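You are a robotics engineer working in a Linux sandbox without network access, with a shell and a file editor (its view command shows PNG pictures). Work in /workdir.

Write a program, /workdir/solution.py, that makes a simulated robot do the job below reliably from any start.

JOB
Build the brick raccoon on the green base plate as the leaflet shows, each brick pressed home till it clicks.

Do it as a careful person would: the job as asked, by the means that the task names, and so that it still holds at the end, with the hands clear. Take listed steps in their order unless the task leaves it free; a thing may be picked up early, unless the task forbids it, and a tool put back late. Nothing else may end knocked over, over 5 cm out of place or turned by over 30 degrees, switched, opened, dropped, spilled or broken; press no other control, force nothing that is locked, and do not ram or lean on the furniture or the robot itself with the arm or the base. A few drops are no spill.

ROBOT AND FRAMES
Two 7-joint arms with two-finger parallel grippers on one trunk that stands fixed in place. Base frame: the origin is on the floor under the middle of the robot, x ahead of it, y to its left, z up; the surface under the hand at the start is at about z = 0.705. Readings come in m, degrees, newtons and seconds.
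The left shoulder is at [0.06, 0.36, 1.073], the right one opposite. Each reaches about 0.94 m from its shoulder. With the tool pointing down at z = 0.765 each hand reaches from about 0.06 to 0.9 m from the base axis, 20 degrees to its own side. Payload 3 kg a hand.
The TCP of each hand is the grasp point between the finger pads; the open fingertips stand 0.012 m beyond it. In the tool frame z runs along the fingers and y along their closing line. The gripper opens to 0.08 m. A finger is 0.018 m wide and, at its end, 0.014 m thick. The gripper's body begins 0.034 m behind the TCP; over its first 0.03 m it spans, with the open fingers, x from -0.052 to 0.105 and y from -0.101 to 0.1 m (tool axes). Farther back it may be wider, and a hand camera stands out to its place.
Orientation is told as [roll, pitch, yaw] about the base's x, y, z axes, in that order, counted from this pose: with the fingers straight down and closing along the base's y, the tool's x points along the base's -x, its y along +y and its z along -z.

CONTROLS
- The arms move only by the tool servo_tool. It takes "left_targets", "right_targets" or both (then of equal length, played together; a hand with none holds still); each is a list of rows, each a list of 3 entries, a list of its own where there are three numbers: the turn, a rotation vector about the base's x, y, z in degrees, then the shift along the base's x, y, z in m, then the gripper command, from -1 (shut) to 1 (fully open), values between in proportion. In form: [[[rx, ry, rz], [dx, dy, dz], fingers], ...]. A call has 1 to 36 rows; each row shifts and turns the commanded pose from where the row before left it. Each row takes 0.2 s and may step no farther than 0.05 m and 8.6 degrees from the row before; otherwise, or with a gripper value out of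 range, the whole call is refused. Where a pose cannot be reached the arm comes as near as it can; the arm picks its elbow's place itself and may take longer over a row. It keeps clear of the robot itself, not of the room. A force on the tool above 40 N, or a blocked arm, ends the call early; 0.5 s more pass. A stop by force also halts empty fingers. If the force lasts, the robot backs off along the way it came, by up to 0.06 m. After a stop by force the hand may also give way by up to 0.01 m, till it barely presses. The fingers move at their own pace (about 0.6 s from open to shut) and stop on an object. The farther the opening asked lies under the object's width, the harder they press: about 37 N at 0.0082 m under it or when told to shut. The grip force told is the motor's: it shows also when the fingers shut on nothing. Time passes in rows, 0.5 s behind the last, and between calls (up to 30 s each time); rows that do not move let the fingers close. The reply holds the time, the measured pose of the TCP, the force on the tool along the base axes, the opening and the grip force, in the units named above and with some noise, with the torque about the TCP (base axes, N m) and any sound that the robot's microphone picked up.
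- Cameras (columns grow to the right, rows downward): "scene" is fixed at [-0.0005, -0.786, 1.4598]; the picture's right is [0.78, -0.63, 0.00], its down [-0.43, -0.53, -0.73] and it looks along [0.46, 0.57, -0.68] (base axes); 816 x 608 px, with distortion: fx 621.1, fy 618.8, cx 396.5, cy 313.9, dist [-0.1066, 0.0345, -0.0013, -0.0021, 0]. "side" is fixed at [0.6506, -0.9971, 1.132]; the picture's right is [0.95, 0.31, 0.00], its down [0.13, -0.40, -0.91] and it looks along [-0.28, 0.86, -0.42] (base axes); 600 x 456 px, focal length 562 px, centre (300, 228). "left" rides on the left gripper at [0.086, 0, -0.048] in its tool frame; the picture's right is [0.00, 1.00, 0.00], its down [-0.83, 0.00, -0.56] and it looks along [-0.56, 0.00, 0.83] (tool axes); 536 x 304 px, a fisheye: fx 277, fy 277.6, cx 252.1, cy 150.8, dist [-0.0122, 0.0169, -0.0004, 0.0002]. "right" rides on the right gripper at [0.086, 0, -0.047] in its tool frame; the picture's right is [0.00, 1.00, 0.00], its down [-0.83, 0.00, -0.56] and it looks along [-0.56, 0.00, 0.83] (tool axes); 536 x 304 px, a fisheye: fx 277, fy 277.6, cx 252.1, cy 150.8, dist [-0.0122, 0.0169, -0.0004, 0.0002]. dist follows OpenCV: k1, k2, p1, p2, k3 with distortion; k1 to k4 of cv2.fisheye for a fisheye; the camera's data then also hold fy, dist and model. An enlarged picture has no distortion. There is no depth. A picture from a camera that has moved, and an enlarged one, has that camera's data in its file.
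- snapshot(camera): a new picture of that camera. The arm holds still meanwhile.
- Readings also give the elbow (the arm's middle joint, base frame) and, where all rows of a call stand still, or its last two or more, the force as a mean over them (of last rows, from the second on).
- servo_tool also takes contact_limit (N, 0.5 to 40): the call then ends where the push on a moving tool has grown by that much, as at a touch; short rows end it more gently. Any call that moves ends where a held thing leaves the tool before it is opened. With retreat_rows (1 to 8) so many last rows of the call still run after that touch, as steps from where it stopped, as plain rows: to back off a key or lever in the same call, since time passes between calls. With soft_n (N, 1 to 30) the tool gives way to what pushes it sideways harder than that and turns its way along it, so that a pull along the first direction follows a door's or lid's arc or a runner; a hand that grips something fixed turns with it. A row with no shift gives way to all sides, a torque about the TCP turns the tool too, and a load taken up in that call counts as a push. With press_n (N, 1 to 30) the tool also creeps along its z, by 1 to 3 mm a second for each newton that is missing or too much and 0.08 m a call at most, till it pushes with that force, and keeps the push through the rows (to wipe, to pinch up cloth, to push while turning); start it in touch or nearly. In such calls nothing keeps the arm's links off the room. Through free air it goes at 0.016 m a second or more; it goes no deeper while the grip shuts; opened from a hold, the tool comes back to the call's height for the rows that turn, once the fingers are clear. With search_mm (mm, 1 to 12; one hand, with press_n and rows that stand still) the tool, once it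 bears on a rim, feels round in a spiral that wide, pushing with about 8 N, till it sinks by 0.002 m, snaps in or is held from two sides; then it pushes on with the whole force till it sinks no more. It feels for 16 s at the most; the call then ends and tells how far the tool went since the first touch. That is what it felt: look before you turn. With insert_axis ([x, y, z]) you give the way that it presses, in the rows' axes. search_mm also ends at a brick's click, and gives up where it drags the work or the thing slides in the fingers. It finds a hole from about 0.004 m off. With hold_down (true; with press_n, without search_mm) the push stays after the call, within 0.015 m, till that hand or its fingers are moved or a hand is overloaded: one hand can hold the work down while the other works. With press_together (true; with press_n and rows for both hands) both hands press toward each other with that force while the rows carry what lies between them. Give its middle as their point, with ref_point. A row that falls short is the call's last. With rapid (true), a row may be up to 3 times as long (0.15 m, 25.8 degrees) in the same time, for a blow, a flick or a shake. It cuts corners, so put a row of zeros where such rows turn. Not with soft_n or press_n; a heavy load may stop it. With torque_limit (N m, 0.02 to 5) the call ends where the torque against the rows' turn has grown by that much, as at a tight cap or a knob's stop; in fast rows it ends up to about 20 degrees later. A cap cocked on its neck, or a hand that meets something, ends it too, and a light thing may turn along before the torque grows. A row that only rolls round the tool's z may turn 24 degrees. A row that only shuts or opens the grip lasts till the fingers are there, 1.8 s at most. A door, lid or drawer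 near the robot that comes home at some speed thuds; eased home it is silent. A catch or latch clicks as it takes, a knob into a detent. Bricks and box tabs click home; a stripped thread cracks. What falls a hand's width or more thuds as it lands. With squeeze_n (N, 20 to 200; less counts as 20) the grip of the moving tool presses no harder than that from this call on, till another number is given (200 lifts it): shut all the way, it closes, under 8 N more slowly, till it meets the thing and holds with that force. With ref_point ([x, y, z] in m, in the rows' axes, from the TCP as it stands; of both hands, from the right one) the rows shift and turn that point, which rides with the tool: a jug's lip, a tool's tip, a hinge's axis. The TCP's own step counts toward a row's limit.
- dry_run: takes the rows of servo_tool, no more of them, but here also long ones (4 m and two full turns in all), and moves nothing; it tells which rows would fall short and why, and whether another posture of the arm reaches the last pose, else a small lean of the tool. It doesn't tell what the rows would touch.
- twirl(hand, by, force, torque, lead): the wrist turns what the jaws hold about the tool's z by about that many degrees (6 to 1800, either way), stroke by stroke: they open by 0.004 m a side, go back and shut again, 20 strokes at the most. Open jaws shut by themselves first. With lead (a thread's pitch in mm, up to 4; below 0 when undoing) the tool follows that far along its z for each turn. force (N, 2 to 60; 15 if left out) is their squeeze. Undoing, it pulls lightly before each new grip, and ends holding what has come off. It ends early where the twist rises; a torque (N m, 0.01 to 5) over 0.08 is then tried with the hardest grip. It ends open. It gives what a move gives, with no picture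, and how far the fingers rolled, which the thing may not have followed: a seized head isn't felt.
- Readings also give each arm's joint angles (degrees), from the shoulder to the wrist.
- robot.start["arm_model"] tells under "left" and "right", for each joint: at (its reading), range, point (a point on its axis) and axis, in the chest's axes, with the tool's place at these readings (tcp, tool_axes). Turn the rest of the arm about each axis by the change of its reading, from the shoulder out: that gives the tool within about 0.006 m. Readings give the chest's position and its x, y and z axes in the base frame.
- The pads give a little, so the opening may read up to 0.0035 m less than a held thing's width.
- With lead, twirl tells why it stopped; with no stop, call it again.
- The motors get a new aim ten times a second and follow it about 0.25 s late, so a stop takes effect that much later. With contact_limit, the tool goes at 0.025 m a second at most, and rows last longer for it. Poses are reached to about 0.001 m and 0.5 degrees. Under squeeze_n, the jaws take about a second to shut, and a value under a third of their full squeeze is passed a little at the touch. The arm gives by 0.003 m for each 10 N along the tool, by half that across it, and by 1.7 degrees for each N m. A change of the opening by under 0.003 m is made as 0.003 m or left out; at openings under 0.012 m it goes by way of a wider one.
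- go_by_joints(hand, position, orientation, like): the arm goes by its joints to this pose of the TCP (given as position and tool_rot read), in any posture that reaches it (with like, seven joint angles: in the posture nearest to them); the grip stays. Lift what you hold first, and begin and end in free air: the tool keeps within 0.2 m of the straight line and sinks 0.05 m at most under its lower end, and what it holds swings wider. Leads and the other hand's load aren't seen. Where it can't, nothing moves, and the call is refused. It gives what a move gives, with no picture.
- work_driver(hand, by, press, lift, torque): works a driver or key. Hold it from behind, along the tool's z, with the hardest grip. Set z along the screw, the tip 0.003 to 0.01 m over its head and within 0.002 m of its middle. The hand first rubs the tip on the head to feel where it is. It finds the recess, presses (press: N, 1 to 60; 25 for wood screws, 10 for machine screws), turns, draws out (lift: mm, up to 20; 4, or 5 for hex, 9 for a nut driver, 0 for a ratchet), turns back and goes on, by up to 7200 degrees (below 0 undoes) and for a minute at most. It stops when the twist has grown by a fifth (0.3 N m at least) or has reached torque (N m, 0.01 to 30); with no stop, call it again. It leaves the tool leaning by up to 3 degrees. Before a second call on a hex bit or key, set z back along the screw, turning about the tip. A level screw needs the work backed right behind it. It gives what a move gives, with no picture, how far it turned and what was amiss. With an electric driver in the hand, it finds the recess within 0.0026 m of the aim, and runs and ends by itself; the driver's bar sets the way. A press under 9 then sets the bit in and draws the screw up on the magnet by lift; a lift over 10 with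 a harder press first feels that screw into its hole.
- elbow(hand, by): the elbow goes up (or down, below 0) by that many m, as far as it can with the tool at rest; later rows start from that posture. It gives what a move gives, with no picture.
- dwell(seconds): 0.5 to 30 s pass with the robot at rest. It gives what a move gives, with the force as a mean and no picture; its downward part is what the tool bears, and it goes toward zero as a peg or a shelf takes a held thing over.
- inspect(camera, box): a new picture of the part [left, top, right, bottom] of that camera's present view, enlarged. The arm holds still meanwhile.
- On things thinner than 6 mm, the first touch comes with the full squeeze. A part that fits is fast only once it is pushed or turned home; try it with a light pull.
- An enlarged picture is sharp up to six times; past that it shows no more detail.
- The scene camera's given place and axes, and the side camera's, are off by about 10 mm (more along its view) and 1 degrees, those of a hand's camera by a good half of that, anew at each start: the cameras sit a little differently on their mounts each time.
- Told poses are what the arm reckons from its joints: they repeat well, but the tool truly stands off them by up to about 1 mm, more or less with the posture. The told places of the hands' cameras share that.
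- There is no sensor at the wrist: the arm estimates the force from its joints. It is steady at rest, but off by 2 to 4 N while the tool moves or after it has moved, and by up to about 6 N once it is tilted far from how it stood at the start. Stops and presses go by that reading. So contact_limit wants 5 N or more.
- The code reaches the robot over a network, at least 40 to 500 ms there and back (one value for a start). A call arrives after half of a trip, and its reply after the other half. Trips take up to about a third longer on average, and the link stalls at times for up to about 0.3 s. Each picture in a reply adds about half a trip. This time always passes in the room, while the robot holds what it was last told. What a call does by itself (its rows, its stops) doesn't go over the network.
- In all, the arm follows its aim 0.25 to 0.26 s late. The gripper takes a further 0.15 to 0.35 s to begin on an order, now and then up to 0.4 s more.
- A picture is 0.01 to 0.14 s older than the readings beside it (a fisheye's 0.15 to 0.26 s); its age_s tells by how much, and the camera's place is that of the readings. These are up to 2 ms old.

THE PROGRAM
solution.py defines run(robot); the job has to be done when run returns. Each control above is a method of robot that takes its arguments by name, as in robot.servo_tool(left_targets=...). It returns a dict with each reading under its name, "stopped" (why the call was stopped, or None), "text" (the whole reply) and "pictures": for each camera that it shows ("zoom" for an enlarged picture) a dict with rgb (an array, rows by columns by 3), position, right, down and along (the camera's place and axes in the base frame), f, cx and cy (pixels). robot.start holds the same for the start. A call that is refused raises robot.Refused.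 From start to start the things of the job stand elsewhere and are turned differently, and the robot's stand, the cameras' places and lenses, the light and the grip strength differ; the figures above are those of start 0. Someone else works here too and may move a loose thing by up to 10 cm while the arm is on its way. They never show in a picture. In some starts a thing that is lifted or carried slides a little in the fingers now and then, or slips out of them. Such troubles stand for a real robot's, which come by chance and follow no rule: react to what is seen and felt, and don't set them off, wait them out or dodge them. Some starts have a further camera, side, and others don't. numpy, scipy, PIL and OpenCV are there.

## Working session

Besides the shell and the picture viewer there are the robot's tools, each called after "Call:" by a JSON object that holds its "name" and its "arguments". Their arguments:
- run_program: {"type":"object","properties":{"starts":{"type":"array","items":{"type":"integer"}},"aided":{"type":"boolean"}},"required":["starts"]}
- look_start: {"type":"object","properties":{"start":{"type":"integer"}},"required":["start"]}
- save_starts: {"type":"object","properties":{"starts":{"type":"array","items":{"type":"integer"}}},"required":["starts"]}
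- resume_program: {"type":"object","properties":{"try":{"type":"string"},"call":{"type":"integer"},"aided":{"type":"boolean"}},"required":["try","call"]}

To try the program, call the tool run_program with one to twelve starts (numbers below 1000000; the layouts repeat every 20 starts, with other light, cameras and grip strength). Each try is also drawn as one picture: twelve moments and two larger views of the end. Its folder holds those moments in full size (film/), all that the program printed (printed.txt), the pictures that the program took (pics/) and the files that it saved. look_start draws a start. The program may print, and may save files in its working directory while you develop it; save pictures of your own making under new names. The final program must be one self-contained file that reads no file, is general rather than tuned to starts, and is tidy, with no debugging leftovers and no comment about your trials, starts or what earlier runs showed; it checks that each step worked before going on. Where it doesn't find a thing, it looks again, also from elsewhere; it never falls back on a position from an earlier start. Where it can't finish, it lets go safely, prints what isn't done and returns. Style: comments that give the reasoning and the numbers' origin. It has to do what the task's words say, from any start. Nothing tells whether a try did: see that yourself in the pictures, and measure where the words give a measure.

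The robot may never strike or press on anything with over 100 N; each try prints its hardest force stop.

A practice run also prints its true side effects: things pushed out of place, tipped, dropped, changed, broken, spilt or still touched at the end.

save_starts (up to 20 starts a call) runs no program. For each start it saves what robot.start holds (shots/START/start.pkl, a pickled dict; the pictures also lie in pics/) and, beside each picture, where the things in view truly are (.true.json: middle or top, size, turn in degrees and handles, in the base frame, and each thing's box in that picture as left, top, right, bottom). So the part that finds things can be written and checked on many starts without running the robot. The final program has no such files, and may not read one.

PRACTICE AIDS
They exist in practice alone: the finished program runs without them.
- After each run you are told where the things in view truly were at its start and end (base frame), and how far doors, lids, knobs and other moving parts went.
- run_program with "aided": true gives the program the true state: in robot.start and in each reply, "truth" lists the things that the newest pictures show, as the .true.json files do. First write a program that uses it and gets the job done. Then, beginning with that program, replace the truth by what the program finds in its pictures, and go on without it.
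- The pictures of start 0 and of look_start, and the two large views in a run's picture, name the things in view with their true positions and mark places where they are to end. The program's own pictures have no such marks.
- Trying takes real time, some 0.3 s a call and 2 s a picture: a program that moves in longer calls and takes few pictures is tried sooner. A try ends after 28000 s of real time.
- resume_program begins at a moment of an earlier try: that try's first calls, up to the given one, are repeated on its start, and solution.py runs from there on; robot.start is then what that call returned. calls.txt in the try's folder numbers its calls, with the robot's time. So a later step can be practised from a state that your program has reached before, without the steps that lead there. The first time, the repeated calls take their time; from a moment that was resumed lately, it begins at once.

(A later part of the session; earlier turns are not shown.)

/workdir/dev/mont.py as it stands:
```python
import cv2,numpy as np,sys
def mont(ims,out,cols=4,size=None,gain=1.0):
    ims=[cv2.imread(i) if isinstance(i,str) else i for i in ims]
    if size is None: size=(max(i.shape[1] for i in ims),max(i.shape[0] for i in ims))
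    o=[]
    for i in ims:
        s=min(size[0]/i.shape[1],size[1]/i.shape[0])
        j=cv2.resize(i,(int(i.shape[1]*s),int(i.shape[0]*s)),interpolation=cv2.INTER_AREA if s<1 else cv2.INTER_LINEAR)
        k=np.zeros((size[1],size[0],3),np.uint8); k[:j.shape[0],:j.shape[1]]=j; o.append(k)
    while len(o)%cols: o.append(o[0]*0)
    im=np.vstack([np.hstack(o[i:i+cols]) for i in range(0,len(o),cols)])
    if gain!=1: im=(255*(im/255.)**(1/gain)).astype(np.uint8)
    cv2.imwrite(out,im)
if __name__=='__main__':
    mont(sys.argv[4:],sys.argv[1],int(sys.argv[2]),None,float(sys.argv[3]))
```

```bash
cd /workdir && ls -la . src dev && cat src/10_geometry.py src/20_vision.py
```

```text
.:
total 68
drwxr-xr-x  9 agent agent  4096 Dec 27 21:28 .
drwxr-xr-x 22 root  root   4096 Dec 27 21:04 ..
drwxr-xr-x  2 agent agent  4096 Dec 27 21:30 dev
drwxr-xr-x  2 agent agent  4096 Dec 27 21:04 pics
drwxr-xr-x 20 agent agent  4096 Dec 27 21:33 runs
drwxr-xr-x 22 agent agent  4096 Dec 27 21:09 shots
-rw-r--r--  1 agent agent 29353 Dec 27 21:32 solution.py
drwxr-xr-x  2 agent agent  4096 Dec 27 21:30 src
drwxr-xr-x  3 agent agent  4096 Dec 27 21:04 start0
drwxr-xr-x  2 agent agent  4096 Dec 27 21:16 view

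dev:
total 52
drwxr-xr-x 2 agent agent 4096 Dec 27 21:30 .
drwxr-xr-x 9 agent agent 4096 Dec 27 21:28 ..
-rw-r--r-- 1 agent agent 1003 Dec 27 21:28 dv.py
-rw-r--r-- 1 agent agent 1415 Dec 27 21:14 e1.py
-rw-r--r-- 1 agent agent  565 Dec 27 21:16 e2.py
-rw-r--r-- 1 agent agent  642 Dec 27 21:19 e3.py
-rw-r--r-- 1 agent agent 1116 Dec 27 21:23 e4.py
-rw-r--r-- 1 agent agent 1865 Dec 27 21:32 e5.py
-rw-r--r-- 1 agent agent 3500 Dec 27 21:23 explib.py
-rw-r--r-- 1 agent agent  815 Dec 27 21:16 mont.py
-rw-r--r-- 1 agent agent 1351 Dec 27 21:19 stats.py
-rw-r--r-- 1 agent agent  981 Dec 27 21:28 t1.py
-rw-r--r-- 1 agent agent 2776 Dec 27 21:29 t2.py

src:
total 44
drwxr-xr-x 2 agent agent  4096 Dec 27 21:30 .
drwxr-xr-x 9 agent agent  4096 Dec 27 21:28 ..
-rw-r--r-- 1 agent agent  4733 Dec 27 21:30 10_geometry.py
-rw-r--r-- 1 agent agent 10444 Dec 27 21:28 20_vision.py
-rw-r--r-- 1 agent agent  5963 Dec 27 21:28 22_search.py
-rw-r--r-- 1 agent agent  6348 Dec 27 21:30 40_arm.py
import itertools

import cv2
import numpy as np
from scipy.optimize import least_squares
from scipy.spatial.transform import Rotation

MM = 0.001
UP = np.array([0.0, 0.0, 1.0])

# Sizes of the bricks, measured in enlarged pictures against the 16 mm stud pitch.
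PITCH = 16 * MM
HEIGHT = 19.2 * MM
PLATE_HEIGHT = 6.4 * MM
STUD_HEIGHT = 4.2 * MM
STUD_RADIUS = 4.6 * MM
HOLE_RADIUS = 2.85 * MM
SLOPE_LIP = 7.1 * MM
PLAY = 0.1 * MM         # each wall stands so far inside its grid line
BEVEL = 0.1 * MM        # and the edges that show lie this much further in


def turn(axis, degrees):
    """Rotation matrix about a unit axis."""
    return cv2.Rodrigues(np.asarray(axis, float) * np.radians(degrees))[0]


def pose(place=(0, 0, 0), axes=None, yaw=0.0):
    """4 x 4 pose from a place and either its axes or a turn about the vertical."""
    T = np.eye(4)
    T[:3, :3] = turn(UP, yaw) if axes is None else axes
    T[:3, 3] = place
    return T


def inverse(T):
    return pose(-T[:3, :3].T @ T[:3, 3], T[:3, :3].T)


def carry(T, points):
    """Points of a frame, told in the frame's parent."""
    return np.asarray(points, float) @ T[:3, :3].T + T[:3, 3]


def turn_vector(R):
    """Rotation vector in degrees."""
    return Rotation.from_matrix(R).as_rotvec(degrees=True)


def norm(v):
    return float(np.linalg.norm(v))


def unit(v):
    return v / np.maximum(np.linalg.norm(v, axis=-1, keepdims=True), 1e-12)


def yaw_of(T):
    return float(np.degrees(np.arctan2(T[1, 0], T[0, 0])))


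def wrap(angle, period=360.0):
    return (angle + period / 2) % period - period / 2


class Solid:
    """A convex prism (an x-z outline drawn out along y) with studs on top."""

    def __init__(self, outline, y_from, y_to, studs=()):
        n = len(outline)
        self.corners = np.array([(x, y, z) for y in (y_from, y_to) for x, z in outline])
        sides = np.roll(outline, -1, 0) - np.array(outline)
        normals = unit(np.array([(dz, 0, -dx) for dx, dz in sides]))
        self.normals = np.vstack([normals, [(0, -1, 0), (0, 1, 0)]])
        self.offsets = (self.corners @ self.normals.T).max(0)
        # Each edge: its two corners and the two faces that meet there.
        self.edges = [(i + k * n, (i + 1) % n + k * n, i, n + k) for k in (0, 1) for i in range(n)]
        self.edges += [(i, i + n, i, (i - 1) % n) for i in range(n)]
        self.studs = np.array(studs, float).reshape(-1, 3)
        self.low, self.high = self.corners.min(0), self.corners.max(0)
        self.middle = (self.low + self.high) / 2
        ring = STUD_RADIUS * np.array([(np.cos(a), np.sin(a), 0) for a in np.arange(8) * np.pi / 4])
        self.hull = np.vstack([self.corners] + [stud + ring for stud in self.studs])

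    def hides(self, points, eye, margin):
        """Which points (own frame) the solid, grown by margin, hides from the eye."""
        rays = eye - points
        gap = self.offsets + margin - points @ self.normals.T
        rate = rays @ self.normals.T
        at = gap / np.where(np.abs(rate) < 1e-12, 1e-12, rate)
        enter = np.where(rate <= -1e-12, at, 0).max(1).clip(0)
        hidden = enter < np.where(rate > -1e-12, at, 1).min(1)
        if len(self.studs):
            top = self.studs[0, 2] - 0.2 * MM
            rise = np.where(np.abs(rays[:, 2]) < 1e-9, 1e-9, rays[:, 2])
            ends = np.sort([(top - STUD_HEIGHT - points[:, 2]) / rise, (top - points[:, 2]) / rise], 0).clip(0, 1)
            apart = self.studs[None, :, :2] - points[:, None, :2]
            flat = rays[:, None, :2]
            at = (apart * flat).sum(2) / np.maximum((flat ** 2).sum(2), 1e-12)
            at = at.clip(ends[0][:, None], ends[1][:, None])
            near = ((apart - at[..., None] * flat) ** 2).sum(2) < (STUD_RADIUS + 0.7 * MM) ** 2
            hidden |= near.any(1) & (ends[1] > ends[0])
        return hidden


def block(low, high):
    return Solid([(low[0], low[2]), (high[0], low[2]), (high[0], high[2]), (low[0], high[2])], low[1], high[1])


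def brick_solid(length, width, height=HEIGHT, sloped=False):
    """A brick with its origin in the middle of its underside; a slope falls toward +x."""
    a, b = (n * PITCH / 2 - PLAY - BEVEL for n in (length, width))
    roof = [(a, SLOPE_LIP), (0, height - BEVEL)] if sloped else [(a, height - BEVEL)]
    studs = [((i - (length - 1) / 2) * PITCH, (j - (width - 1) / 2) * PITCH, height + STUD_HEIGHT)
             for i in range(1 if sloped else length) for j in range(width)]
    return Solid([(-a, BEVEL), (a, BEVEL)] + roof + [(-a, height - BEVEL)], -b, b, studs)


SHAPES = {"2x2": brick_solid(2, 2), "2x3": brick_solid(3, 2), "2x6": brick_solid(6, 2),
          "slope": brick_solid(2, 2, sloped=True), "plate": brick_solid(10, 6, PLATE_HEIGHT)}


# The hand camera's place and axes on the tool, as told; each start's own error is calibrated.
CAMERA_MOUNT = pose((0.086, 0, -0.0475), unit(np.array([[0, 1, 0], [-0.827, 0, -0.562], [-0.562, 0, 0.827]])).T)


class View:
    """An enlarged (so undistorted) picture with the pose of its camera."""

    def __init__(self, picture, correction=None):
        axes = np.array([picture["right"], picture["down"], picture["along"]], float).T
        u, _, vt = np.linalg.svd(axes)
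        self.told = pose(picture["position"], u @ vt)
        self.pose = self.told if correction is None else self.told @ correction
        self.f = picture["f"]
        self.centre = np.array([picture["cx"], picture["cy"]]) - 0.5    # pixel middles are whole numbers
        self.rgb = picture["rgb"].astype(np.float32)

    @property
    def eye(self):
        return self.pose[:3, 3]

    def project(self, points):
        q = (np.asarray(points) - self.eye) @ self.pose[:3, :3]
        return self.centre + self.f * q[..., :2] / np.maximum(q[..., 2:], 1e-3)

    def on_level(self, pixels, z):
        """Where the pixels' rays meet the level plane at height z."""
        q = (np.asarray(pixels, float) - self.centre) / self.f
        rays = np.concatenate([q, np.ones_like(q[..., :1])], -1) @ self.pose[:3, :3].T
        return self.eye + rays * (z - self.eye[2]) / np.minimum(rays[..., 2:], -0.05)

    def pixel_size(self, point):
        return max((point - self.eye) @ self.pose[:3, 2], 0.02) / self.f

    def shows(self, pixels, margin=0):
        size = np.array(self.rgb.shape[1::-1])
        return ((pixels >= margin) & (pixels <= size - 1 - margin)).all(-1)

    def sample(self, image, pixels):
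        """Values of an image of this view at any array of pixels."""
        grid = np.ascontiguousarray(pixels, np.float32)
        flat = grid.reshape(len(grid), -1, 2)
        values = cv2.remap(image, flat, None, cv2.INTER_LINEAR, borderMode=cv2.BORDER_REPLICATE)
        return values.reshape(grid.shape[:-1] + image.shape[2:])

    def coarse(self, factor):
        """The same view with pixels so many times as large."""
        small = object.__new__(View)
        small.__dict__.update(self.__dict__)
        side = int(round(len(self.rgb) / max(factor, 1.0)))
        scale = side / len(self.rgb)
        small.rgb = cv2.resize(self.rgb, (side, side), interpolation=cv2.INTER_AREA)
        small.f, small.centre = self.f * scale, (self.centre + 0.5) * scale - 0.5
        return small


class Model:
    """Solids that are fixed to each other, as points on their edges and on the rims of their stud holes."""

    def __init__(self, parts, spacing=2.5 * MM, rim_points=12):
        self.parts = parts
        rows = []
        for index, (solid, T) in enumerate(parts):
            R = T[:3, :3]
            for i, j, face_a, face_b in solid.edges:
                start, along = solid.corners[i], solid.corners[j] - solid.corners[i]
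                n = max(1, int(norm(along) / spacing))
                faces = R @ solid.normals[face_a], R @ solid.normals[face_b]
                rows += [(carry(T, start + along * (k + 1) / (n + 1)), R @ unit(along), *faces, index, -1)
                         for k in range(n)]
            for number, stud in enumerate(solid.studs):
                for a in np.arange(rim_points) * 2 * np.pi / rim_points:
                    point = stud + HOLE_RADIUS * np.array([np.cos(a), np.sin(a), 0])
                    rows.append((carry(T, point), R @ (-np.sin(a), np.cos(a), 0), R[:, 2], R[:, 2], index, number))
        columns = [np.array(column) for column in zip(*rows)]
        buried = np.zeros(len(rows), bool)
        for index, (solid, T) in enumerate(parts):
            depth = (carry(inverse(T), columns[0]) @ solid.normals.T - solid.offsets).max(1)
            buried |= (depth < -0.5 * MM) & (columns[4] != index)
        self.points, self.tangents, self.face_a, self.face_b, self.part, self.stud = (c[~buried] for c in columns)
        self.hull = np.vstack([carry(T, solid.hull) for solid, T in parts])
        self.middle = (self.hull.min(0) + self.hull.max(0)) / 2

    def seen(self, T, view, blockers=()):
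        """Indices of the points that the view shows with the model at pose T."""
        eye = carry(inverse(T), view.eye)
        sight = unit(eye - self.points)
        facing = np.stack([(sight * self.face_a).sum(1), (sight * self.face_b).sum(1)])
        # A face seen under less than 7 degrees has its edges too near together to tell apart.
        keep = (facing.max(0) > np.where(self.stud < 0, 0.12, 0.3))
        keep = np.flatnonzero(keep & view.shows(view.project(carry(T, self.points)), 4))
        others = [(solid, inverse(T) @ place, 1.0 * MM) for solid, place in blockers]
        for solid, place, margin in [(s, p, -0.05 * MM) for s, p in self.parts] + others:
            back = inverse(place)
            lifted = self.points[keep] + 0.3 * MM * sight[keep]
            keep = keep[~solid.hides(carry(back, lifted), carry(back, eye), margin)]
        return keep

    def trace(self, T, view, keep):
        """Places, pixels and picture normals of these points; on a hole's rim the normal points outward."""
        points = carry(T, self.points[keep])
        pixels = view.project(points)
        along = unit(view.project(points + 0.2 * MM * self.tangents[keep] @ T[:3, :3].T) - pixels)
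        return points, pixels, np.stack([-along[:, 1], along[:, 0]], 1)


MODELS = {name: Model([(solid, np.eye(4))]) for name, solid in SHAPES.items()}


def edge_profiles(view, pixels, normals, holes, half, length):
    """How edge-like the picture is (0 to 1) at each pixel's step along the normals, from -half to half.

    Each profile is a mean over `length` pixels along the edge, which lifts black-on-black edges out of the
    grain. The contrast is taken against the root of the brightness, as the grain grows that way too.
    """
    across = np.arange(-half - 2, half + 3)[None, :, None, None] * normals[:, None, None]
    tangents = np.stack([normals[:, 1], -normals[:, 0]], 1) * np.where(holes, 0.45, 1.0)[:, None]
    along = np.linspace(-length / 2, length / 2, 7)[None, None, :, None] * tangents[:, None, None]
    line = view.sample(view.rgb, pixels[:, None, None] + across + along).mean(2)
    slope = (2 * (line[:, 3:-1] - line[:, 1:-3]) + line[:, 4:] - line[:, :-4]) / 3
    contrast = np.where(holes[:, None], slope.mean(2).clip(0), np.sqrt((slope ** 2).mean(2)))
    return contrast / np.sqrt(line[:, 2:-2].mean(2) + 8)


def strongest_edges(profiles):
    """The three highest peaks of each profile: their offsets in pixels and their strengths (0 to 1)."""
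    before, middle, after = profiles[:, :-2], profiles[:, 1:-1], profiles[:, 2:]
    peaks = np.where((middle > before) & (middle >= after), middle, 0)
    shift = 0.5 * (after - before) / np.maximum(2 * middle - before - after, 1e-6)
    offsets = np.arange(middle.shape[1]) - middle.shape[1] // 2 + shift.clip(-0.5, 0.5)
    best = np.argsort(-peaks, 1)[:, :3]
    height = np.take_along_axis(peaks, best, 1)
    return np.take_along_axis(offsets, best, 1), height ** 2 / (height ** 2 + EDGE_CONTRAST ** 2)


EDGE_CONTRAST = 0.8     # about three times what the grain alone gives in edge_profiles


class Fit:
    """A model's pose after fitting, with how well the pictures bear each point out (0 to 1)."""

    def __init__(self, model, T, index, support):
        self.pose, self.support = T, support
        self.part, self.stud = model.part[index], model.stud[index]
        self.quality = float(support.mean()) if len(support) else 0.0

    def of(self, chosen):
        return float(self.support[chosen].mean()) if chosen.any() else 0.0


def fit_model(model, start, views, freedom, axes=np.eye(3), reach=1.5 * MM, blockers=()):
    """Move the model from `start` till its edges lie on those of the pictures.

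    freedom: how far it may be off along (m) and about (degrees) the given axes. Each point is drawn to
    the edges near it, in a window that narrows from `reach` to about a pixel.
    """
    spread = np.concatenate([freedom[:3], np.radians(freedom[3:])])
    pivot, total, T = carry(start, model.middle), np.zeros(6), start
    index, support = np.zeros(0, int), np.zeros(0)
    for window in (reach, reach / 2, reach / 4, 0):
        blocks = []
        for view in views:
            size = view.pixel_size(pivot)
            if window and window < size:
                continue
            view = view.coarse(window / size / 5)
            size = view.pixel_size(pivot)
            keep = model.seen(T, view, blockers)
            if len(keep) < 8:
                continue
            points, pixels, normals = model.trace(T, view, keep)
            half = int(max(window, 0.5 * MM) / size) + 3
            profiles = edge_profiles(view, pixels, normals, model.stud[keep] >= 0, half, max(2.5 * MM / size, 4))
            offsets, strengths = strongest_edges(profiles)
            moves = [np.tile(a, (len(points), 1)) for a in axes.T] + [np.cross(a, points - pivot) for a in axes.T]
            slopes = np.stack([((view.project(points + 1e-5 * m) - pixels) * normals).sum(1) / 1e-5 for m in moves], 1)
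            blocks.append((keep, offsets * size, strengths, slopes * size, np.full(len(keep), max(size, 0.15 * MM))))
        if not blocks:
            continue
        index, offsets, strengths, slopes, grain = (np.concatenate(b) for b in zip(*blocks))
        step = np.zeros(6)
        for share in (0.7, 0.6, 0.5, 0.4, 0.3, 0.25):
            width = np.maximum(window * share, grain)[:, None]
            pull = strengths * np.exp(-0.5 * ((offsets - (slopes @ step)[:, None]) / width) ** 2)
            target = (pull ** 2 * offsets).sum(1) / np.maximum((pull ** 2).sum(1), 1e-12)
            # Neighbouring points err together, so each counts for a ninth of a measurement.
            weight = pull.max(1) / (3 * grain) ** 2
            normal = slopes.T @ (slopes * weight[:, None]) + np.diag(spread ** -2.0)
            step = np.linalg.solve(normal, slopes.T @ (weight * target) - total / spread ** 2)
        total = total + step
        R = cv2.Rodrigues(axes @ total[3:])[0]
        T = pose(pivot + axes @ total[:3] - R @ pivot, R) @ start
        miss = (offsets - (slopes @ step)[:, None]) / np.maximum(1.2 * grain, 0.3 * MM)[:, None]
        support = (strengths * np.exp(-0.5 * miss ** 2)).max(1)
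    return Fit(model, T, index, support)
```

```bash
cd /workdir && cat src/22_search.py src/40_arm.py dev/e5.py dev/dv.py
```

```text
class EdgeMaps:
    """A view at a coarse scale, as maps of edge strength (0 to 1) by direction, for trying many poses."""

    BINS = 16

    def __init__(self, view, point, size=0.7 * MM):
        self.view = view.coarse(size / view.pixel_size(point))
        image = cv2.GaussianBlur(self.view.rgb, (0, 0), 0.7)
        gain = 1 / np.sqrt(image.mean(2, keepdims=True) + 8)
        gx, gy = (cv2.Sobel(image, cv2.CV_32F, a, 1 - a) * gain / 3 for a in (1, 0))
        lines, rims = [], []
        for a in np.arange(self.BINS) * 2 * np.pi / self.BINS:
            across, along = gx * np.cos(a) + gy * np.sin(a), gy * np.cos(a) - gx * np.sin(a)
            stray = np.sqrt((along ** 2).mean(2))
            lines.append(np.sqrt((across ** 2).mean(2)) - stray)
            rims.append(across.mean(2) - stray)
        maps = np.array(lines + rims, np.float32).clip(0) ** 2
        maps = maps / (maps + EDGE_CONTRAST ** 2)
        self.maps = np.array([0.5 * (m + cv2.dilate(m, np.ones((3, 3)))) for m in maps])
        self.maps[:, [0, -1], :] = self.maps[:, :, [0, -1]] = 0.3

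    def rate(self, model, T, shifts, blockers=()):
        """Mean edge strength on the model at pose T moved by each of the shifts."""
        view, side = self.view, self.maps.shape[1]
        keep = model.seen(T, view, blockers)
        if len(keep) < 12:
            return np.zeros(len(shifts))
        keep = keep[::1 + len(keep) // 300]
        points, _, normals = model.trace(T, view, keep)
        bins = np.round(np.arctan2(normals[:, 1], normals[:, 0]) * self.BINS / (2 * np.pi)).astype(int) % self.BINS
        bins += self.BINS * (model.stud[keep] >= 0)
        R = view.pose[:3, :3]
        q = ((points - view.eye) @ R).T.astype(np.float32)[:, None, :] + (shifts @ R).T.astype(np.float32)[:, :, None]
        u, v = ((q[k] / q[2] * view.f + view.centre[k] + 0.5).astype(np.int32).clip(0, side - 1) for k in (0, 1))
        return self.maps.ravel()[(bins * side + v) * side + u].mean(1)

    def best(self, model, starts, shifts, count=1, blockers=()):
        """The best shift of each start; of those, the `count` best as (rating, pose)."""
        found = []
        for T in starts:
            ratings = self.rate(model, T, shifts, blockers)
            found.append((float(ratings.max()), pose(shifts[ratings.argmax()]) @ T))
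        return sorted(found, key=lambda item: -item[0])[:count]


def lattice(x, y, z=0.0, step=1.5 * MM):
    """Shifts on a grid that reaches so far each way along the three axes."""
    ticks = [np.arange(-round(r / step), round(r / step) + 1) * step for r in (x, y, z)]
    return np.array(list(itertools.product(*ticks)))


def spun(T, degrees, axis=UP, about=None):
    """The pose T turned about an axis through its origin or through the given point."""
    about = T[:3, 3] if about is None else about
    R = turn(axis, degrees)
    return pose(about - R @ about, R) @ T


def green_patches(view):
    """Outlines of the patches in the plate's green, largest first; gaps up to 20 mm are bridged."""
    r, g, b = cv2.GaussianBlur(view.rgb, (0, 0), 1.5).transpose(2, 0, 1) + 4
    mask = ((g > 1.35 * r) & (g > 1.2 * b)).astype(np.uint8)
    mask = cv2.morphologyEx(mask, cv2.MORPH_OPEN, np.ones((3, 3)))
    outlines = cv2.findContours(mask, cv2.RETR_EXTERNAL, cv2.CHAIN_APPROX_NONE)[0]
    return [o[:, 0].astype(float) for o in sorted(outlines, key=cv2.contourArea, reverse=True) if len(o) > 60]


def box_round(points):
    """Middle, length, width and heading of the smallest level rectangle round the points."""
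    (x, y), (a, b), angle = cv2.minAreaRect((points[:, :2] / MM).astype(np.float32))
    return np.array([x, y]) * MM, max(a, b) * MM, min(a, b) * MM, angle + (90 if b > a else 0)


def find_bare_plate(view, table):
    """The empty plate in one view, whose camera may still be off by 15 mm; None if it isn't there."""
    model = MODELS["plate"]
    for outline in green_patches(view)[:3]:
        middle, length, width, heading = box_round(view.on_level(outline, table + PLATE_HEIGHT))
        scale = 16 * PITCH / (length + width - 3 * MM)     # the studs and the rim widen the patch a little
        if not (0.8 < scale < 1.25 and 1.3 < length / width < 2.0):
            continue
        top = view.eye + scale * (np.append(middle, table + PLATE_HEIGHT) - view.eye)
        start = pose(top - PLATE_HEIGHT * UP, yaw=heading)
        starts = [spun(start, a) for a in (-3, -1.5, 0, 1.5, 3)]
        sight = unit(top - view.eye)
        shifts = np.vstack([lattice(6 * MM, 6 * MM) + sight * d * MM for d in (-9, -6, -3, 0, 3, 6, 9)])
        start = EdgeMaps(view, top).best(model, starts, shifts)[0][1]
        fit = fit_model(model, start, [view], [0.01, 0.01, 0.01, 1.5, 1.5, 3], reach=2 * MM)
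        if fit.quality > 0.5:
            return fit
    return None


def solve_mount(views, plates):
    """The camera's true seat on the hand: the one with which all views put the plate in one place.

    Returns the correction of the told camera pose, the plate's pose and the remaining miss.
    """
    marks = np.array([(x, y, PLATE_HEIGHT) for x in (-0.04, 0.04) for y in (-0.04, 0.04)])
    plates = [T if T[:3, 0] @ plates[0][:3, 0] > 0 else T @ pose(yaw=180) for T in plates]
    seen = [carry(inverse(view.pose) @ T, marks) for view, T in zip(views, plates)]

    def unpack(x):
        return pose(x[:3], cv2.Rodrigues(x[3:6])[0]), pose(x[6:9], yaw=np.degrees(x[9]))

    def misses(x):
        correction, plate = unpack(x)
        gaps = [carry(view.told @ correction, points) - carry(plate, marks) for view, points in zip(views, seen)]
        return np.concatenate([np.ravel(gaps) / (0.3 * MM), x[:3] / (8 * MM), x[3:6] / np.radians(1)])

    first = np.concatenate([np.zeros(6), plates[0][:3, 3], [np.radians(yaw_of(plates[0]))]])
    result = least_squares(misses, first, loss="soft_l1", x_scale=1e-3)
    return (*unpack(result.x), float(np.sqrt(np.mean(result.fun[:-6] ** 2))) * 0.3 * MM)


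FINGERS_DOWN = np.diag([-1.0, 1.0, -1.0])
WIDEST = 0.08
SHUT = 0.0


def tool_pose(place, yaw=0.0, pitch=0.0, roll=0.0):
    """A pose of the TCP; the angles count from fingers down, as in the readings."""
    return pose(place, Rotation.from_euler("xyz", [roll, pitch, yaw], degrees=True).as_matrix() @ FINGERS_DOWN)


def heading_of(tool):
    """Yaw of a tool pose, taken from its closing line, which stays level when the hand pitches."""
    return float(np.degrees(np.arctan2(-tool[0, 1], tool[1, 1])))


class Arm:
    """One arm with its gripper and camera. The rows of servo_tool build on the commanded pose, kept in `aim`."""

    def __init__(self, robot, side):
        self.robot, self.side, self.reply = robot, side, robot.start
        self.sign = 1 if side == "left" else -1
        self.lens = robot.start["pictures"][side]
        self.correction = np.eye(4)
        self.opening = WIDEST
        self.aim = self.tool
        joints = robot.start["arm_model"][side]
        points = np.array(joints["point"])
        self.shoulder = np.array(robot.start["chest position"]) + points[0]
        self.stretch = norm(points[3] - points[1]) + norm(points[4] - points[3])
        to_wrist = points[4] - joints["tcp"]
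        self.wrist_behind = -float(to_wrist @ joints["tool_axes"][2])
        self.wrist_aside = float(np.sqrt(to_wrist @ to_wrist - self.wrist_behind ** 2))

    @property
    def tool(self):
        roll, pitch, yaw = self.reply[self.side + "_tool_rot"]
        return tool_pose(self.reply[self.side + "_position"], yaw, pitch, roll)

    @property
    def width(self):
        return self.reply[self.side + "_grip_width"]

    @property
    def force(self):
        return np.array(self.reply[self.side + "_ft_force"])

    def slack(self, tool):
        """By how much the wrist stays within the stretched arm's length at this pose."""
        apart = tool[:3, 3] - self.wrist_behind * tool[:3, 2] - self.shoulder
        along = apart @ tool[:3, 2]
        return self.stretch - np.hypot(along, norm(apart - along * tool[:3, 2]) - self.wrist_aside)

    def bearing(self, place):
        return float(np.degrees(np.arctan2(*(place - self.shoulder)[1::-1])))

    def twist(self, tool):
        """The last joint's angle at this pose, counted from the middle of its range (-209 to 119 degrees)."""
        return wrap(heading_of(tool) - self.bearing(tool[:3, 3]) + 45 * self.sign)

    def reaches(self, tool):
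        """The last joint has 164 degrees each way, of which 20 are left for the elbow's swing."""
        return self.slack(tool) > 12 * MM and abs(self.twist(tool)) < 144

    def drawn_in(self, tool):
        """The pose, moved toward the shoulder as far as it takes to be reached at ease."""
        inward = unit((self.shoulder - tool[:3, 3]) * [1, 1, 0])
        for _ in range(60):
            if self.slack(tool) > 25 * MM:
                break
            tool = pose(inward * 0.01) @ tool
        return tool

    def between(self, start, end, pace):
        """Poses along a straight way, turning the way round that keeps the last joint within its range."""
        yaw = heading_of(start)
        sweep = self.twist(end) - self.twist(start) + wrap(self.bearing(end[:3, 3]) - self.bearing(start[:3, 3]))
        lean = turn_vector(turn(UP, -yaw - sweep) @ end[:3, :3] @ start[:3, :3].T @ turn(UP, yaw))
        shift = end[:3, 3] - start[:3, 3]
        count = int(max(1, np.ceil(norm(shift) / pace), np.ceil((abs(sweep) + norm(lean)) / 8.0)))
        return [pose(start[:3, 3] + share * shift,
                     turn(UP, yaw + share * sweep) @ turn(lean, share) @ turn(UP, -yaw) @ start[:3, :3])
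                for share in np.arange(1, count + 1) / count]

    def follow(self, poses, **options):
        """Play the poses as rows; False if the arm was stopped or fell short."""
        for first in range(0, len(poses), 36):
            rows = []
            for T in poses[first:first + 36]:
                rows.append([turn_vector(T[:3, :3] @ self.aim[:3, :3].T).round(5).tolist(),
                             (T[:3, 3] - self.aim[:3, 3]).round(7).tolist(), 2 * self.opening / WIDEST - 1])
                self.aim = T
            self.reply = self.robot.servo_tool(**{self.side + "_targets": rows}, **options)
            if self.reply["stopped"] or "commanded pose is now" in self.reply["text"]:
                self.aim = self.tool
                return False
        return True

    def go(self, *targets, opening=None, pace=0.04, rest=0, **options):
        """Straight ways through the targets, at `pace` m a row, with `rest` still rows to settle."""
        self.opening = self.opening if opening is None else opening
        poses = [self.aim]
        for target in targets:
            poses += self.between(poses[-1], target, pace)
        return self.follow(poses[1:] + poses[-1:] * rest, **options)

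    def look(self, point, radius):
        """An enlarged picture with the point in its middle and `radius` round it."""
        sight = carry(inverse(self.tool @ CAMERA_MOUNT @ self.correction), point)
        depth = max(sight[2], 0.02)
        reply = self.robot.inspect(camera=self.side, box=zoom_box(self.lens, sight[:2] / depth, radius / depth))
        return View(reply["pictures"]["zoom"], self.correction)


def zoom_box(lens, middle, half):
    """The fisheye box whose enlargement is the square round `middle` (both as tangents of the view angle).

    The enlargement is the smallest undistorted square about the box, so a flat box sets it by its width.
    """
    rows, columns = lens["rgb"].shape[:2]
    matrix = np.array([[lens["f"], 0, lens["cx"]], [0, lens["fy"], lens["cy"]], [0, 0, 1]])

    def misses(box):
        grid = np.array([[(x, box[2] + y) for x in np.linspace(box[0], box[1], 5) for y in (-8, 8)]])
        flat = cv2.fisheye.undistortPoints(grid, matrix, np.asarray(lens["dist"], float))[0]
        low, high = flat.min(0), flat.max(0)
        return [low[0] - middle[0] + half, high[0] - middle[0] - half, (low[1] + high[1]) / 2 - middle[1]]

    left, right, row = least_squares(misses, [columns * 0.4, columns * 0.6, rows / 2], diff_step=1e-3,
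                                     bounds=([0, 40, 8], [columns - 40, columns, rows - 8])).x
    return [int(min(left, right - 30)), int(row - 8), int(np.ceil(right)), int(row + 8)]

import pickle,time
def run(robot):
    np.set_printoptions(precision=4,suppress=True)
    L,R=Arm(robot,'left'),Arm(robot,'right')
    park=lambda a: tool_pose((0.42,a.sign*0.5,1.05))
    def go(a,*T,**k):
        ok=a.go(*T,**k)
        e=norm(a.tool[:3,3]-T[-1][:3,3])
        if not ok or e>0.002: print('short',a.side,T[-1][:3,3],e,a.slack(T[-1]),[l for l in a.reply['text'].split('\n') if not l.startswith(('left_','right_','chest','time'))])
    go(R,park(R))
    go(L,tool_pose((0.5,0.1,1.03),0,5),rest=1)
    v=L.look(np.array([0.62,0.0,0.705]),0.27)
    plate=find_bare_plate(v,0.705).pose
    out={'survey':[],'cal':{}}
    for a in (L,R):
        P=plate[:3,3]; views=[];fits=[]
        b=a.bearing(P)*0.5
        for yaw,pitch,roll in ((0,0,20),(-45,12,0),(0,0,-20),(45,-12,0)):
            T=tool_pose((0,0,0),b+yaw,pitch,roll); cam=T@CAMERA_MOUNT
            T=a.drawn_in(pose(P-0.23*cam[:3,2]-cam[:3,3])@T)
            go(a,T,rest=2)
            v=a.look(P,0.115); f=find_bare_plate(v,0.705)
            if f: views.append(v); fits.append(f.pose)
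            else: print('no plate')
        a.correction,plate,m=solve_mount(views,fits)
        (a.side,(a.correction[:3,3]*1000).round(1),plate[:3,3],round(yaw_of(plate),1),round(m*1000,2))
        out['cal'][a.side]=(a.correction,plate)
        P=plate[:3,3]
        for dy in (0.09,0.3,0.51):
            Q=P+[-0.06,a.sign*dy,0]
            go(a,a.drawn_in(tool_pose((Q[0]+0.02,Q[1],1.01),0,20)),rest=2)
            v=a.look(Q,0.22); v.rgb=v.rgb.astype(np.uint8); out['survey'].append(v.__dict__)
        go(a,a.drawn_in(tool_pose((P[0]+0.02,P[1]+a.sign*0.25,1.05),0,0)),rest=2)
        v=a.look(P+[0.15,a.sign*0.25,0],0.33); v.rgb=v.rgb.astype(np.uint8); out['far_'+a.side]=v.__dict__
        if a is L: go(a,park(a))
    out['truth']=robot.start['truth'];pickle.dump(out,open('survey.pkl','wb'))
import sys,glob,pickle,json,time
sys.path.insert(0,'/workdir/dev')
def load(upto=99):
    src=''.join(open(f).read() for f in sorted(glob.glob('/workdir/src/*.py')) if int(f.split('/')[-1][:2])<=upto)
    open('/tmp/_sol.py','w').write(src)
    return compile(src,'/tmp/_sol.py','exec')
exec(load())
from mont import mont
np.set_printoptions(precision=4,suppress=True,linewidth=160)
def canvas(view,scale=1,gain=1.4):
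    im=(255*(view.rgb[...,::-1].clip(0,255)/255)**(1/gain)).astype(np.uint8).copy()
    return cv2.resize(im,None,fx=scale,fy=scale,interpolation=cv2.INTER_CUBIC) if scale!=1 else im
def draw(im,view,model,T,col=(0,0,255),blockers=(),scale=1):
    k=model.seen(T,view,blockers); px=view.project(carry(T,model.points[k]))
    for p in px: cv2.circle(im,tuple(int(v) for v in np.round(((p+.5)*scale-.5)*16)),int(12*scale**.5),col,-1,cv2.LINE_AA,4)
    return im
def loadpic(path):
    p=json.load(open(path.replace('.png','.json'))); p['rgb']=cv2.imread(path)[...,::-1].copy(); return p
```

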